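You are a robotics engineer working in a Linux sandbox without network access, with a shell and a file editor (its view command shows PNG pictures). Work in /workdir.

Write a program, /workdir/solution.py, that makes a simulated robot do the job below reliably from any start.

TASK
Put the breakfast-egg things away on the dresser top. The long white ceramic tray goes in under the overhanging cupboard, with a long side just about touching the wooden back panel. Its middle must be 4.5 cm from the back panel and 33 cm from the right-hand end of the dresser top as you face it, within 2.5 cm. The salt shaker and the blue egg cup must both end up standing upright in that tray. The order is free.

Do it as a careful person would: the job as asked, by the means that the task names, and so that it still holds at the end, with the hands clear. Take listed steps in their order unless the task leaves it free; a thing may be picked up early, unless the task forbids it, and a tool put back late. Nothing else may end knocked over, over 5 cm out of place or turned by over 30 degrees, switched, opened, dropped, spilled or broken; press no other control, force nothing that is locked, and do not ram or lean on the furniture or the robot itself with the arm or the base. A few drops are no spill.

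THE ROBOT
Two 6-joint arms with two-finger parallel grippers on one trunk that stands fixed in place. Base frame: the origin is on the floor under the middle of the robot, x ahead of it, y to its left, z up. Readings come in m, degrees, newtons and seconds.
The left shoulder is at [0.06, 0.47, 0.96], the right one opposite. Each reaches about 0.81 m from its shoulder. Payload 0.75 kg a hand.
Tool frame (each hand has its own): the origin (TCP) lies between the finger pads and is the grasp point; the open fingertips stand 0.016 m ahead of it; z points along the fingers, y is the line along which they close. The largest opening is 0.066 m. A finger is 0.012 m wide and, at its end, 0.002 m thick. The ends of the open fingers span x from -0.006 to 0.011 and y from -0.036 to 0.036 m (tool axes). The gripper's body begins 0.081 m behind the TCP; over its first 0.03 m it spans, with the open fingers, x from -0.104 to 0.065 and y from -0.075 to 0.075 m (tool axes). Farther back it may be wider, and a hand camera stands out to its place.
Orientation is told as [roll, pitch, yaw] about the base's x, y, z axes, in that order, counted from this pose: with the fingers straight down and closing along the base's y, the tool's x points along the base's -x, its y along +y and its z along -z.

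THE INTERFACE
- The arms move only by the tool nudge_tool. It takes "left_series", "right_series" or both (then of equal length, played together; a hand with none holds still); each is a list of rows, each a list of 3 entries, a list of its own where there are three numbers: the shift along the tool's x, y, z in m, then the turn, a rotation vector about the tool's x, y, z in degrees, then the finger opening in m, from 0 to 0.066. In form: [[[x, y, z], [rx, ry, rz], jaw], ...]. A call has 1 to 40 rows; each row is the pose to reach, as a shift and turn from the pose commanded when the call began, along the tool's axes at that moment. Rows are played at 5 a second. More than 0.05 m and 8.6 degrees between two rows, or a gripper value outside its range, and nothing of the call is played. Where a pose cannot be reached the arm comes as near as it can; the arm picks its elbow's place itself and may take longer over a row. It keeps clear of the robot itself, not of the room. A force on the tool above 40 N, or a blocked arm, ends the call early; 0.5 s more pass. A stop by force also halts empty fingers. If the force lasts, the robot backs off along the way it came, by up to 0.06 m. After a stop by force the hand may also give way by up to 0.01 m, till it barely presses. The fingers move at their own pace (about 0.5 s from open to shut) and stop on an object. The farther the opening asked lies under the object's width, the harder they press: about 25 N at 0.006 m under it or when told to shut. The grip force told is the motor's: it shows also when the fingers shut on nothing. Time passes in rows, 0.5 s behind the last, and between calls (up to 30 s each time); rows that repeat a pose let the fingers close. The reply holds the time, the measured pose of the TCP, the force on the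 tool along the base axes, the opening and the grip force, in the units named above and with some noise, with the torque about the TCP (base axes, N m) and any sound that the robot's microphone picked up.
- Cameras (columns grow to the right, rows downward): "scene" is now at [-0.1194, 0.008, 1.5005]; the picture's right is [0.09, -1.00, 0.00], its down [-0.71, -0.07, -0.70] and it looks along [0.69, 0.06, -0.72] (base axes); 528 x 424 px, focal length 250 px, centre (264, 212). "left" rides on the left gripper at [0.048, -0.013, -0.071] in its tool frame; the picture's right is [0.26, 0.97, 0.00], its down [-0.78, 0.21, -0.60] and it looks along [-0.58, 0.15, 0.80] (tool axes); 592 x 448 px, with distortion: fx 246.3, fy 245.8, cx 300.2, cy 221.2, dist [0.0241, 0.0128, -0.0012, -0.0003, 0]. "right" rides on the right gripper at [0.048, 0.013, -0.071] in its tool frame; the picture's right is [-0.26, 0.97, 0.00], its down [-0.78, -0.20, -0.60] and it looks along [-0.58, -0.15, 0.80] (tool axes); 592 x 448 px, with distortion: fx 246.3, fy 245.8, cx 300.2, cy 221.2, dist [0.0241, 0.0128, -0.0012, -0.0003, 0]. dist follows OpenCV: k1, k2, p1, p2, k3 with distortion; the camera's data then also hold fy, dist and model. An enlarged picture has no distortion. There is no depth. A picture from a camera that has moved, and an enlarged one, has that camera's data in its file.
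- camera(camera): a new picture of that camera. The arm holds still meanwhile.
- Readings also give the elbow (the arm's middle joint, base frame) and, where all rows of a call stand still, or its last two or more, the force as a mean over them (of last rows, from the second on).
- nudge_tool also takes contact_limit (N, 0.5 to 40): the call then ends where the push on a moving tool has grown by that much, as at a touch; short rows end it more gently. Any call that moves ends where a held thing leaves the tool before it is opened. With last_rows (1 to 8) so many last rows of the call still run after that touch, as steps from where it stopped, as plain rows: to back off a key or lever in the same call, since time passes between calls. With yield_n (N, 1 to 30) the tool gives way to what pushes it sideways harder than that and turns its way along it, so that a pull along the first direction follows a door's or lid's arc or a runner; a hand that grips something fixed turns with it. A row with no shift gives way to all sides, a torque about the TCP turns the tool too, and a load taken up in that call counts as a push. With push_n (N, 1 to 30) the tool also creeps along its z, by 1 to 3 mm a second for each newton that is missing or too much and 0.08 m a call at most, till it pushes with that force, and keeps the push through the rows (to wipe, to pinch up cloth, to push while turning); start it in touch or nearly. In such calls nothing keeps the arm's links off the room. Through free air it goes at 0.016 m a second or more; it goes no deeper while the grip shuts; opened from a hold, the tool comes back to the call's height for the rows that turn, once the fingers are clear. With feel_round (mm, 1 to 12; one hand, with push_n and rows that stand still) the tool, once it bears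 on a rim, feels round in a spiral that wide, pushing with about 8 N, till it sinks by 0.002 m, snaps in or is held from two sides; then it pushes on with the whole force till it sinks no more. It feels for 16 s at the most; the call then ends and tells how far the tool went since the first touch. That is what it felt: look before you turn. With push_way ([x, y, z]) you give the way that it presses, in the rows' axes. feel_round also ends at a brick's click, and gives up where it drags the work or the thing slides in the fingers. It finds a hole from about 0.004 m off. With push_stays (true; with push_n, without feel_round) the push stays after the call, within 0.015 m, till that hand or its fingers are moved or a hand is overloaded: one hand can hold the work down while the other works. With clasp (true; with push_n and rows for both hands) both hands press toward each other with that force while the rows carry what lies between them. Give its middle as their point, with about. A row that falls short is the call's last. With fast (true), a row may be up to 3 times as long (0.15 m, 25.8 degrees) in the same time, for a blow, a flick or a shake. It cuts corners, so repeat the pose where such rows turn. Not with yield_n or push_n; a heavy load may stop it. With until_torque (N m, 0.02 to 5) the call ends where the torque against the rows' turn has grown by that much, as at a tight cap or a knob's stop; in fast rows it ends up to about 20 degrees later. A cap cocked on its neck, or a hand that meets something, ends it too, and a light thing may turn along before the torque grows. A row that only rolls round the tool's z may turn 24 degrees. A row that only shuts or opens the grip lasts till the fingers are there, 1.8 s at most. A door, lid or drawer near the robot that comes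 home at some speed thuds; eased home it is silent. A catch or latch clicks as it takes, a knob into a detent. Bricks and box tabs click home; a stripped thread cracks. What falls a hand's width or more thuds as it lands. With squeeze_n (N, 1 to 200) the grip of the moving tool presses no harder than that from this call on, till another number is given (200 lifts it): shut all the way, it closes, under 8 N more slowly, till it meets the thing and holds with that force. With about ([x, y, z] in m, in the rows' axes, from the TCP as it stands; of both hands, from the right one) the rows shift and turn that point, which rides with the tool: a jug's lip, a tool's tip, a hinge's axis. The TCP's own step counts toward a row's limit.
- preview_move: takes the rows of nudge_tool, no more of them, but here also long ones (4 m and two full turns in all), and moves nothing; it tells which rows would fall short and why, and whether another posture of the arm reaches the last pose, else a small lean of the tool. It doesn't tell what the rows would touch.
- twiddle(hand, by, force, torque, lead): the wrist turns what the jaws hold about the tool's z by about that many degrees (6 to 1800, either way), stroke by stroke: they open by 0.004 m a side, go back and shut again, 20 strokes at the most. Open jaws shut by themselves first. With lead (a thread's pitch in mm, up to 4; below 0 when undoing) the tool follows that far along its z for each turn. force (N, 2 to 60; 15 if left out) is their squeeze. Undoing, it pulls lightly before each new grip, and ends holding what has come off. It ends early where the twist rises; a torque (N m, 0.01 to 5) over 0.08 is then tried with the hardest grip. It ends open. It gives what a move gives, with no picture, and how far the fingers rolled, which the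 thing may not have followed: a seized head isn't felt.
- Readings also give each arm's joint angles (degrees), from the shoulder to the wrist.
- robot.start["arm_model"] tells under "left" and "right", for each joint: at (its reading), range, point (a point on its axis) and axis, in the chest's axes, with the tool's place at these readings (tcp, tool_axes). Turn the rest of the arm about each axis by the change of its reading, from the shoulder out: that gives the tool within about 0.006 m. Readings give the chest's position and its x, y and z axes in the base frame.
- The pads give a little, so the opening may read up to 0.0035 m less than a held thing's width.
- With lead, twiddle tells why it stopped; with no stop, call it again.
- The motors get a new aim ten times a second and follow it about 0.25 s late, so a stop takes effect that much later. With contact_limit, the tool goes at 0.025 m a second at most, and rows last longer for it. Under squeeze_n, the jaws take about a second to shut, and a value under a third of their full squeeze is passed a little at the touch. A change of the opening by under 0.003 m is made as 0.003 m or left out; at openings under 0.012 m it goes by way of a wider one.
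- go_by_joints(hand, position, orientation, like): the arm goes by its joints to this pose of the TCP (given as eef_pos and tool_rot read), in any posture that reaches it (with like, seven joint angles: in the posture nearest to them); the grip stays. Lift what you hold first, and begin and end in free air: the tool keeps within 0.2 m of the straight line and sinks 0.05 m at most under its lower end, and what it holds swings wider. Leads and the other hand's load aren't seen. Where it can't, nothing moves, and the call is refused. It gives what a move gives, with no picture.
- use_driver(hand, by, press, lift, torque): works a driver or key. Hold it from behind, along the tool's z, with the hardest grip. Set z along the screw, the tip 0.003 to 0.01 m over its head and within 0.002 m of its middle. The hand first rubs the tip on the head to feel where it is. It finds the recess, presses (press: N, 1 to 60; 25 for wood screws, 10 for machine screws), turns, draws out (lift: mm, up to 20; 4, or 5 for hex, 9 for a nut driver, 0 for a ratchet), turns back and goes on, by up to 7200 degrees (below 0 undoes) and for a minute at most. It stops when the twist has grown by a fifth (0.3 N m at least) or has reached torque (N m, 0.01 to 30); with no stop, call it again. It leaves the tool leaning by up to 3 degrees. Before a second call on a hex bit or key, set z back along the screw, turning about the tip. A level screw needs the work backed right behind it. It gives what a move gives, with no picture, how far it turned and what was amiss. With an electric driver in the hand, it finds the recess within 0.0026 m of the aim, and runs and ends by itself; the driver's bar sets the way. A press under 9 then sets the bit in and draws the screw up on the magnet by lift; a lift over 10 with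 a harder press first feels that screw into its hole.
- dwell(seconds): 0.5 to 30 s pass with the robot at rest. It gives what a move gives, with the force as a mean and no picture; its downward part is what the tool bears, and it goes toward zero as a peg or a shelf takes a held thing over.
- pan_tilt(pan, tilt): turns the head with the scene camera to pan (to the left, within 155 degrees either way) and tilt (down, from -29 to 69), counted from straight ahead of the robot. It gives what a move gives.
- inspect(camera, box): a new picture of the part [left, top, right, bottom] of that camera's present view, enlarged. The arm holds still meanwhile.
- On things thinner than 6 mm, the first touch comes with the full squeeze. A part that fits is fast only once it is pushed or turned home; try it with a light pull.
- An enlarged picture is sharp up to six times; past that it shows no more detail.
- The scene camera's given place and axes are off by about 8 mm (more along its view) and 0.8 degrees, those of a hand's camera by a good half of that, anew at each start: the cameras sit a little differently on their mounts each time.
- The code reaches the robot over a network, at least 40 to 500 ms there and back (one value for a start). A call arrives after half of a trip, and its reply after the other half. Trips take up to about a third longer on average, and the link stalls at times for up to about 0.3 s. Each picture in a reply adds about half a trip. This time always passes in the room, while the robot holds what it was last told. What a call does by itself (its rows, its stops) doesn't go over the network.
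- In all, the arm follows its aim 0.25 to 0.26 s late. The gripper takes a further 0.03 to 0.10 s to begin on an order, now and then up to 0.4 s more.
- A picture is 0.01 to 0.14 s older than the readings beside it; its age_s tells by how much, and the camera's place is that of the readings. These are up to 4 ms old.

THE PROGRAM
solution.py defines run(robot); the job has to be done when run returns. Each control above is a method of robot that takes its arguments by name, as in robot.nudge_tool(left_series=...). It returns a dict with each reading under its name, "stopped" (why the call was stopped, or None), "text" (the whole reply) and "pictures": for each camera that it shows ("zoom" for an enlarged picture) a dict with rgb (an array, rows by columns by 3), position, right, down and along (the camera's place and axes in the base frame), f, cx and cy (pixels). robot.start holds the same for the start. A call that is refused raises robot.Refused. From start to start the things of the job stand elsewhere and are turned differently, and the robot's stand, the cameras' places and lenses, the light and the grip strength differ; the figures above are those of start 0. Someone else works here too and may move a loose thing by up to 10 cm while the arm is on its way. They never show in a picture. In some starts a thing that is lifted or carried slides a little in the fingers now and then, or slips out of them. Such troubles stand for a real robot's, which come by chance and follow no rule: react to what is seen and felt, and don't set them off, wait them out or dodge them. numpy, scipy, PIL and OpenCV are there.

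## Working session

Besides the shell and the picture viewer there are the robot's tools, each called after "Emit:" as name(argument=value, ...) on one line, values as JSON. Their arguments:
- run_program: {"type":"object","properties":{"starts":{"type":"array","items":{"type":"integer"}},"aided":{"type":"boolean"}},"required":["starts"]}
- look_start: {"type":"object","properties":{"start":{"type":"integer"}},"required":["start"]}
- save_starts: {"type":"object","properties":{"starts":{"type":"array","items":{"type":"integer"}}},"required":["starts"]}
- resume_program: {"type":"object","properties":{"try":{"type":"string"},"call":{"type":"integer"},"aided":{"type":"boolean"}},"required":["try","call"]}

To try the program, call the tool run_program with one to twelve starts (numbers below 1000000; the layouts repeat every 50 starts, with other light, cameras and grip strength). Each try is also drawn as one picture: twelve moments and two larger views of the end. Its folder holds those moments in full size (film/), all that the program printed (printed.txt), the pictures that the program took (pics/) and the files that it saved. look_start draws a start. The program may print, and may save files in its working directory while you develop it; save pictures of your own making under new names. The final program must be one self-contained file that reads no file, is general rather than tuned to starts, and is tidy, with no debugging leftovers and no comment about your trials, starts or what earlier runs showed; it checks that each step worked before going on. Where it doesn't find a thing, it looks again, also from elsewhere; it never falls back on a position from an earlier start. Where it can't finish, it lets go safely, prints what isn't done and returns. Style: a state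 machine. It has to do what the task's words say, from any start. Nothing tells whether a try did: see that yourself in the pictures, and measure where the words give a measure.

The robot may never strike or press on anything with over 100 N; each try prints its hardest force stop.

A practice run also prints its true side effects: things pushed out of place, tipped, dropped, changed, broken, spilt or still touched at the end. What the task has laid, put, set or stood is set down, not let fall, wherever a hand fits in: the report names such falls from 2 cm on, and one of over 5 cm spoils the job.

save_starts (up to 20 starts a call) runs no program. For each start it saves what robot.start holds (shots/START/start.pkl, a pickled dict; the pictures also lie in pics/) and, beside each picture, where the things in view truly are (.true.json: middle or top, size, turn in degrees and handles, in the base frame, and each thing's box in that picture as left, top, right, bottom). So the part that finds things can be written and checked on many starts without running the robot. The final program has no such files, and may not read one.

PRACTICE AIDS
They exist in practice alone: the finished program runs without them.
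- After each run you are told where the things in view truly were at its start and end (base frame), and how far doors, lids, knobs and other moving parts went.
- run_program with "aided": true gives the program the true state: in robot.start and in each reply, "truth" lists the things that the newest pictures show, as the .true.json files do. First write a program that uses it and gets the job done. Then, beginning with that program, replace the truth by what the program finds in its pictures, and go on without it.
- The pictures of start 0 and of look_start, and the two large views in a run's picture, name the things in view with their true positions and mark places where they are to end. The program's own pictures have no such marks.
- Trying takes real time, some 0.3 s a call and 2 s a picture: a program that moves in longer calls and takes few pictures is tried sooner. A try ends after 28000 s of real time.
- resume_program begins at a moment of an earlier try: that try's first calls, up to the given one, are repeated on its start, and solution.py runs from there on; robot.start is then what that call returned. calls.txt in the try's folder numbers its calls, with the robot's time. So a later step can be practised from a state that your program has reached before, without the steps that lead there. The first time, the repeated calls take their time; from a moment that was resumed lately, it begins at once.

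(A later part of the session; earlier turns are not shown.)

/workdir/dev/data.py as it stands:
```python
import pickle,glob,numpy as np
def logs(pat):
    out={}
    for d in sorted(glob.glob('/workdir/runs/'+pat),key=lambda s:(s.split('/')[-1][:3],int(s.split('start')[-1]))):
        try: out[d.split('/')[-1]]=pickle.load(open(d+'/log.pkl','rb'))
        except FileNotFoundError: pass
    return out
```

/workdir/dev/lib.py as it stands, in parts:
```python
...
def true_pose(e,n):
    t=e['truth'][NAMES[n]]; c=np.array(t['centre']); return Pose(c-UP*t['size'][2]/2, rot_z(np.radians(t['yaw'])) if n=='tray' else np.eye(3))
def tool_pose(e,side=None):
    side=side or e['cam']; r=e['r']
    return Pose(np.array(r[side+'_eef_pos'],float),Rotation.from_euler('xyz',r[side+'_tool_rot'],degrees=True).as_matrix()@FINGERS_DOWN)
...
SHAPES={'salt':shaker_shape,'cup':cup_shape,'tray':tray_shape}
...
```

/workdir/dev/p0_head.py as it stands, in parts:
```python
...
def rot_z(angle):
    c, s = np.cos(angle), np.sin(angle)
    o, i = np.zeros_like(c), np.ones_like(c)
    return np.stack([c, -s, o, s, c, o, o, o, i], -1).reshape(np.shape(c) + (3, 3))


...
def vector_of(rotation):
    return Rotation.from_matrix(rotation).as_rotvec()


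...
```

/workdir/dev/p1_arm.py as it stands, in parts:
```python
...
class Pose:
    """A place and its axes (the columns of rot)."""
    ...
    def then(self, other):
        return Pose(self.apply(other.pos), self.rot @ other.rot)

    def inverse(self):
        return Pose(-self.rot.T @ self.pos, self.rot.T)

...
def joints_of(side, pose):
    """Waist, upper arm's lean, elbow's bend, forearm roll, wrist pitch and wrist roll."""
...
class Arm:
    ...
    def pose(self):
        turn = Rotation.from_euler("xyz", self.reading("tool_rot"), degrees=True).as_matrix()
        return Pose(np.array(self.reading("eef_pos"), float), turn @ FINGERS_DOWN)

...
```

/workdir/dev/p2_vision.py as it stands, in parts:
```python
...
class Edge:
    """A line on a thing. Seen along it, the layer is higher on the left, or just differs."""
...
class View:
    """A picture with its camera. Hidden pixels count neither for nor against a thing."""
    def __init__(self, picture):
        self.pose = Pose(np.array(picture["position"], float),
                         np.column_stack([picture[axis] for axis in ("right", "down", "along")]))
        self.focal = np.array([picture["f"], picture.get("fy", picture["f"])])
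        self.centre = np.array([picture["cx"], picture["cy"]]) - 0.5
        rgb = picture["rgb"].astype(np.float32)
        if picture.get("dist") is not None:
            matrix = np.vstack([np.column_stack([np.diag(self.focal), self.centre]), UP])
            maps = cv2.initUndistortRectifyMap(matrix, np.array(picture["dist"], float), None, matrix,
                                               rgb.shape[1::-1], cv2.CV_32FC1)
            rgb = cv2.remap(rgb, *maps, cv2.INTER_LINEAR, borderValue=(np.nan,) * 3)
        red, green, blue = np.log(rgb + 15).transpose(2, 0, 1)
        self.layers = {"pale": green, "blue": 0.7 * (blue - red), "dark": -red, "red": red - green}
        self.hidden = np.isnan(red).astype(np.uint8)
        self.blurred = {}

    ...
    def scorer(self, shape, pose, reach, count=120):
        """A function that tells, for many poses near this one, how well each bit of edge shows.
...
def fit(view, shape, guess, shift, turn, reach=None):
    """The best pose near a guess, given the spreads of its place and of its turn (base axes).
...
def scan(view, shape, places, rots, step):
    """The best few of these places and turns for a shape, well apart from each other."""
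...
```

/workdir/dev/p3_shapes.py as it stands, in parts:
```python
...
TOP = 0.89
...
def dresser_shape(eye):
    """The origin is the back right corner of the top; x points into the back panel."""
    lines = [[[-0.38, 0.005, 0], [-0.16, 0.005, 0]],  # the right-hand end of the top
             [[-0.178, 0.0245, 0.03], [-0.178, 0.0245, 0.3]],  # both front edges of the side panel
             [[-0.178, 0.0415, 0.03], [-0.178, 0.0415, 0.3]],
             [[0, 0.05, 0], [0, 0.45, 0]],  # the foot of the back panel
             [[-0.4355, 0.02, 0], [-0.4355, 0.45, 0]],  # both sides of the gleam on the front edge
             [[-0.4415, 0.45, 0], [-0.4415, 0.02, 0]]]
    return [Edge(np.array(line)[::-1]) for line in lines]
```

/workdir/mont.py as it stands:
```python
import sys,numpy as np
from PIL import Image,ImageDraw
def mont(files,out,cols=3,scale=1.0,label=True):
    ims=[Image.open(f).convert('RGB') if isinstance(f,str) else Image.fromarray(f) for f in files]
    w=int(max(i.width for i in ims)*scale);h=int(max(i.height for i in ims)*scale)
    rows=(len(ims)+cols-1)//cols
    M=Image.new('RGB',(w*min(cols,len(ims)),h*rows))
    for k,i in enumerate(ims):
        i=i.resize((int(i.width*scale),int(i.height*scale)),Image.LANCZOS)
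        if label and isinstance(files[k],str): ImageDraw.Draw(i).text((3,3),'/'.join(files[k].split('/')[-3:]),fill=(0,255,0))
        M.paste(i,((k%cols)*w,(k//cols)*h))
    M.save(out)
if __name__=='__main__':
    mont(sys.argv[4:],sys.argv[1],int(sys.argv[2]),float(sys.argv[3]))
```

```bash
cd /workdir && cat > t.py <<'E'
exec(open('dev/lib.py').read())
import pickle; CAM=pickle.load(open('dev/cams.pkl','rb')); D=logs('008*')
for k,L in D.items():
    e=[e for e in L if e['tag']=='survey'][0]; v=View(e['pic']); v.pose=Pose(*CAM[k]); o=Pose(np.array([0.765,e['truth']['dresser top']['top'][1]-0.6225,0.89]),np.eye(3))
    print(k,np.round([np.nanmean(v.scorer(lambda eye:[ed],o,2.)(o.pos[None],o.rot[None])) for ed in dresser_shape(0)],2))
E
python3 t.py | head -6
```

```text
008_start0 [ 0.81  0.75  0.77  0.53 -0.38 -0.7 ]
008_start1 [ 0.81  0.59  0.75  0.44 -0.67 -0.64]
008_start2 [ 0.8   0.76  0.79  0.53 -0.62 -0.65]
008_start4 [ 0.8   0.74  0.8   0.19 -0.35 -0.71]
008_start5 [ 0.79  0.74  0.77  0.58 -0.43 -0.62]
008_start6 [ 0.8   0.75  0.76  0.46 -0.61 -0.65]
```

```bash
cd /workdir && python3 - <<'E'
s=open('dev/p3_shapes.py').read()
a=s.index('    lines = [[[-0.38'); 
s=s[:a]+'''    lines = [[[-0.16, 0.005, 0], [-0.38, 0.005, 0]],  # the right-hand end of the top
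             [[-0.178, 0.0245, 0.3], [-0.178, 0.0245, 0.03]],  # both front edges of the side panel
             [[-0.178, 0.0415, 0.3], [-0.178, 0.0415, 0.03]],
             [[0, 0.45, 0], [0, 0.05, 0]],  # the foot of the back panel
             [[-0.4355, 0.02, 0], [-0.4355, 0.45, 0]],  # both sides of the gleam on the front edge
             [[-0.4415, 0.45, 0], [-0.4415, 0.02, 0]]]
    return [Edge(np.array(line)) for line in lines]
'''
open('dev/p3_shapes.py','w').write(s)
s=open('dev/p2_vision.py').read()
s=s.replace('"blue": 0.7 * (blue - red)','"blue": np.maximum(blue - red, -0.25)')
open('dev/p2_vision.py','w').write(s)
s=open('dev/lib.py').read()
s+='''
def grid(xs,ys,step,z):
    g=np.mgrid[xs[0]:xs[1]:step,ys[0]:ys[1]:step].reshape(2,-1).T; return np.column_stack([g,np.full(len(g),z)])
'''
open('dev/lib.py','w').write(s)
E
cat > t.py <<'E'
exec(open('dev/lib.py').read())
import time,pickle
D=logs('00[678]*')
for k,L in D.items():
  for n,e in enumerate([e for e in L if e['tag']=='survey'][:1]):
    v=View(e['pic']); t0=time.time(); out=k[2:]+' '
    if n==0:
        c=scan(v,dresser_shape,grid((.62,.92),(-.45,.1),.006,TOP),rot_z(np.radians([-6,-4,-2,0,2,4,6.])),0.006)
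        F=[fit(v,dresser_shape,p,[.012,.012,.008],[.7,.7,2]) for p in c]; b=max(F,key=lambda s:s.quality)
        b2=fit(v,dresser_shape,b.pose,[.006,.006,.004],[.4,.4,.5]); b=b2
        o=np.array([0.765,e['truth']['dresser top']['top'][1]-0.6225,0.89])
        out+='dr %s %s q%s %.2f'%(((b.pose.pos-o)*1000).round().astype(int),np.degrees(vector_of(b.pose.rot)).round(1),np.round([float(f.quality) for f in F],2),b.quality)
        fix=Pose(o,np.eye(3)).then(b.pose.inverse())
    v.pose=fix.then(v.pose)
    for t in('tray','salt','cup'):
        st=.012 if t=='tray' else .005
        c=scan(v,SHAPES[t],grid((.33,.75),(o[1],o[1]+.65),st,TOP),rot_z(np.radians(np.arange(-80,91,10.) if t=='tray' else [0.])),st)
        F=[fit(v,SHAPES[t],p,[st,st,.001],[.2,.2,6 if t=='tray' else .2]) for p in c]; b=max(F,key=lambda s:s.quality)
        out+=' %s %s'%(t,((b.pose.pos-true_pose(e,t).pos)*1000).round().astype(int)[:2])+(' %.1f'%np.degrees(vector_of(b.pose.rot)[2]) if t=='tray' else '')+(str(np.round([float(f.quality) for f in F],2)) if t=='cup' else '')
    print(out)
E
python3 t.py
```

```text
7_start3 dr [-13 -14  -5] [-0.1  0.1 -0.6] q[0.67 0.67 0.37] 0.67 tray [-1  0] -0.1 salt [-1  0] cup [-2  0][0.67 0.67 0.67]
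7_start17 dr [-3 -2 -4] [ 0.1 -0.1  0.3] q[0.62 0.61 0.36] 0.62 tray [ 1 -1] 0.1 salt [-1  0] cup [-1  0][0.66 0.65 0.63]
8_start0 dr [  8 -10   6] [-0.5 -0.7 -0.2] q[0.64 0.64 0.63] 0.64 tray [2 1] -0.3 salt [-1  1] cup [2 1][0.61 0.61 0.57]
8_start1 dr [-17 -10   2] [-0.  -0.  -0.9] q[0.65 0.46 0.37] 0.65 tray [-1 -1] 0.1 salt [-2 -1] cup [-1  1][0.65 0.64 0.6 ]
8_start2 dr [  1 -11   4] [-0.1 -0.4 -0.4] q[0.68 0.68 0.38] 0.68 tray [-1  0] 0.0 salt [-1  1] cup [-1  0][0.65 0.25 0.64]
8_start4 dr [17 12 -2] [ 0.1 -1.1  0.5] q[0.63 0.63 0.42] 0.63 tray [0 2] 0.0 salt [-1  2] cup [-1  1][0.61 0.32 0.19]
8_start5 dr [-15 -17   0] [ 0.3 -0.2 -1.3] q[0.7  0.69 0.69] 0.70 tray [-1  3] -0.1 salt [0 0] cup [-1  1][0.69 0.68 0.68]
8_start6 dr [10 -3 10] [-0.1 -0.9 -0.2] q[0.68 0.45 0.41] 0.68 tray [-1  1] 0.1 salt [-3  1] cup [-2  0][0.65 0.65 0.23]
8_start7 dr [-6 16  1] [ 0.4 -0.2  0.4] q[0.67 0.44 0.54] 0.67 tray [ 0 -1] 0.1 salt [-2  0] cup [-2  0][0.64 0.64 0.64]
8_start8 dr [-8  0 -5] [ 0.1 -0.1 -0.7] q[0.67 0.42 0.38] 0.67 tray [-2  1] 0.2 salt [-2 -1] cup [-1  0][0.64 0.31 0.64]
8_start9 dr [-6 -9 17] [-0.2 -0.9 -0.3] q[0.67 0.42 0.37] 0.68 tray [0 2] 0.1 salt [1 2] cup [-1  1][0.62 0.61 0.58]
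8_start10 dr [-16 -11  -2] [ 0.5 -0.4 -1.1] q[0.67 0.48 0.43] 0.67 tray [-1  1] 0.2 salt [-2 -1] cup [0 0][0.57 0.29 0.57]
8_start11 dr [-4 -4 -7] [-0.2  0.5 -0. ] q[0.67 0.54 0.44] 0.67 tray [-1 -6] 0.2 salt [-5 -1] cup [-3  0][0.65 0.31 0.65]
8_start12 dr [19 13 18] [ 0.  -1.7  1. ] q[0.67 0.41 0.46] 0.68 tray [0 2] -0.0 salt [-1  0] cup [-1  2][0.66 0.66 0.63]
```

```bash
cd /workdir && python3 - <<'E'
exec(open('dev/lib.py').read())
import pickle
s=pickle.load(open('shots/0/start.pkl','rb'))
for h in('left','right'):
    m=s['arm_model'][h]
    J=m['joints'] if 'joints' in m else m
    print(h,[(j.get('at'),j.get('range')) for j in J] if isinstance(J,list) else J)
    e={'r':s,'cam':h}; print(np.degrees(joints_of(h,tool_pose(e))).round(1))
P=[]
for i in range(20):
    s=pickle.load(open(f'shots/{i}/start.pkl','rb')); print(i,s['left_eef_pos'],s['right_eef_pos'],np.round(s['left_tool_rot']),np.round(s['right_tool_rot']), s['left_joint angles'][3],s['right_joint angles'][3]) if i%2 else 0
E
```

```text
left {'at': [38.88, 0.72, 0.0, 82.77, -0.07, 97.14, 38.78], 'range': [[-175.0, 175.0], [-104.0, 70.0], [0.0, 0.0], [2.0, 178.0], [-175.0, 175.0], [-105.0, 126.0], [-175.0, 175.0]], 'point': [[0.06, 0.47, -0.048], [0.06, 0.47, 0.0], [0.06, 0.47, 0.0], [0.1093, 0.4303, 0.2992], [0.264, 0.3055, 0.3219], [0.3413, 0.2432, 0.3332], [0.3405, 0.244, 0.2285]], 'axis': [[0.0, 0.0, -1.0], [0.6277, 0.7785, 0.0], [0.0, 0.0, 0.0], [0.6277, 0.7785, 0.0], [-0.7734, 0.6237, -0.1133], [0.6276, 0.7785, 0.0012], [0.0078, -0.0079, 0.9999]], 'slides': [False, False, False, False, False, False, False], 'tcp': [0.3398, 0.2447, 0.1335], 'tool_axes': [[-1.0, 0.0008, 0.007], [0.0009, 1.0, 0.0079], [-0.007, 0.0079, -0.9999]]}
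[-38.9  12.   71.5   0.1  97.1 -38.9]
right {'at': [62.02, 31.1, 0.0, 38.22, 0.05, 111.43, 61.94], 'range': [[-175.0, 175.0], [-104.0, 70.0], [0.0, 0.0], [2.0, 178.0], [-175.0, 175.0], [-105.0, 126.0], [-175.0, 175.0]], 'point': [[0.06, -0.47, -0.0481], [0.06, -0.47, 0.0], [0.06, -0.47, 0.0], [0.1566, -0.2881, 0.2261], [0.2444, -0.1229, 0.2967], [0.2883, -0.0403, 0.3321], [0.2876, -0.0414, 0.2273]], 'axis': [[0.0, 0.0, 1.0], [-0.8831, 0.4692, 0.0], [0.0, 0.0, 0.0], [-0.8831, 0.4692, 0.0], [0.439, 0.8262, 0.3531], [-0.8832, 0.4689, 0.0008], [-0.0069, -0.0112, -0.9999]], 'slides': [False, False, False, False, False, False, False], 'tcp': [0.287, -0.0425, 0.1323], 'tool_axes': [[-1.0, -0.0008, 0.0061], [-0.0009, 0.9999, -0.0112], [-0.0061, -0.0112, -0.9999]]}
[6.200e+01 4.220e+01 2.710e+01 1.000e-01 1.113e+02 6.200e+01]
1 [0.2984, 0.1911, 1.0938] [0.289, -0.025, 1.0918] [ 0.  0. -0.] [-1.  0.  0.] 80.9 22.8
3 [0.2706, 0.1061, 1.0936] [0.2596, -0.1297, 1.0937] [1. 0. 0.] [-0.  0.  0.] 66.0 73.6
5 [0.311, 0.1697, 1.1306] [0.2723, -0.0993, 1.0933] [ 0.  1. -0.] [-0.  0.  0.] 64.9 63.6
7 [0.3138, 0.1638, 1.1151] [0.2809, -0.0722, 1.0917] [ 0.  0. -0.] [-1.  0. -0.] 67.3 53.3
9 [0.3125, 0.1676, 1.0931] [0.2656, -0.1165, 1.0936] [ 0.  0. -0.] [-1.  0.  0.] 74.0 69.6
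11 [0.3125, 0.1675, 1.121] [0.2815, -0.0693, 1.0925] [0. 0. 0.] [-1.  0.  0.] 66.9 52.1
13 [0.2883, 0.2069, 1.1538] [0.2831, -0.0614, 1.0923] [0. 0. 0.] [-1.  0.  0.] 70.4 48.6
15 [0.291, 0.7524, 1.0786] [0.282, -0.0668, 1.0926] [-2.  1.  0.] [-1.  0.  0.] 83.4 50.9
17 [0.2619, 0.1254, 1.0933] [0.2622, -0.1251, 1.093] [ 1.  0. -0.] [-1.  0.  0.] 72.3 72.3
19 [0.2613, 0.1269, 1.0931] [0.2626, -0.1236, 1.093] [ 1.  0. -0.] [-1.  0.  0.] 72.8 71.8
```

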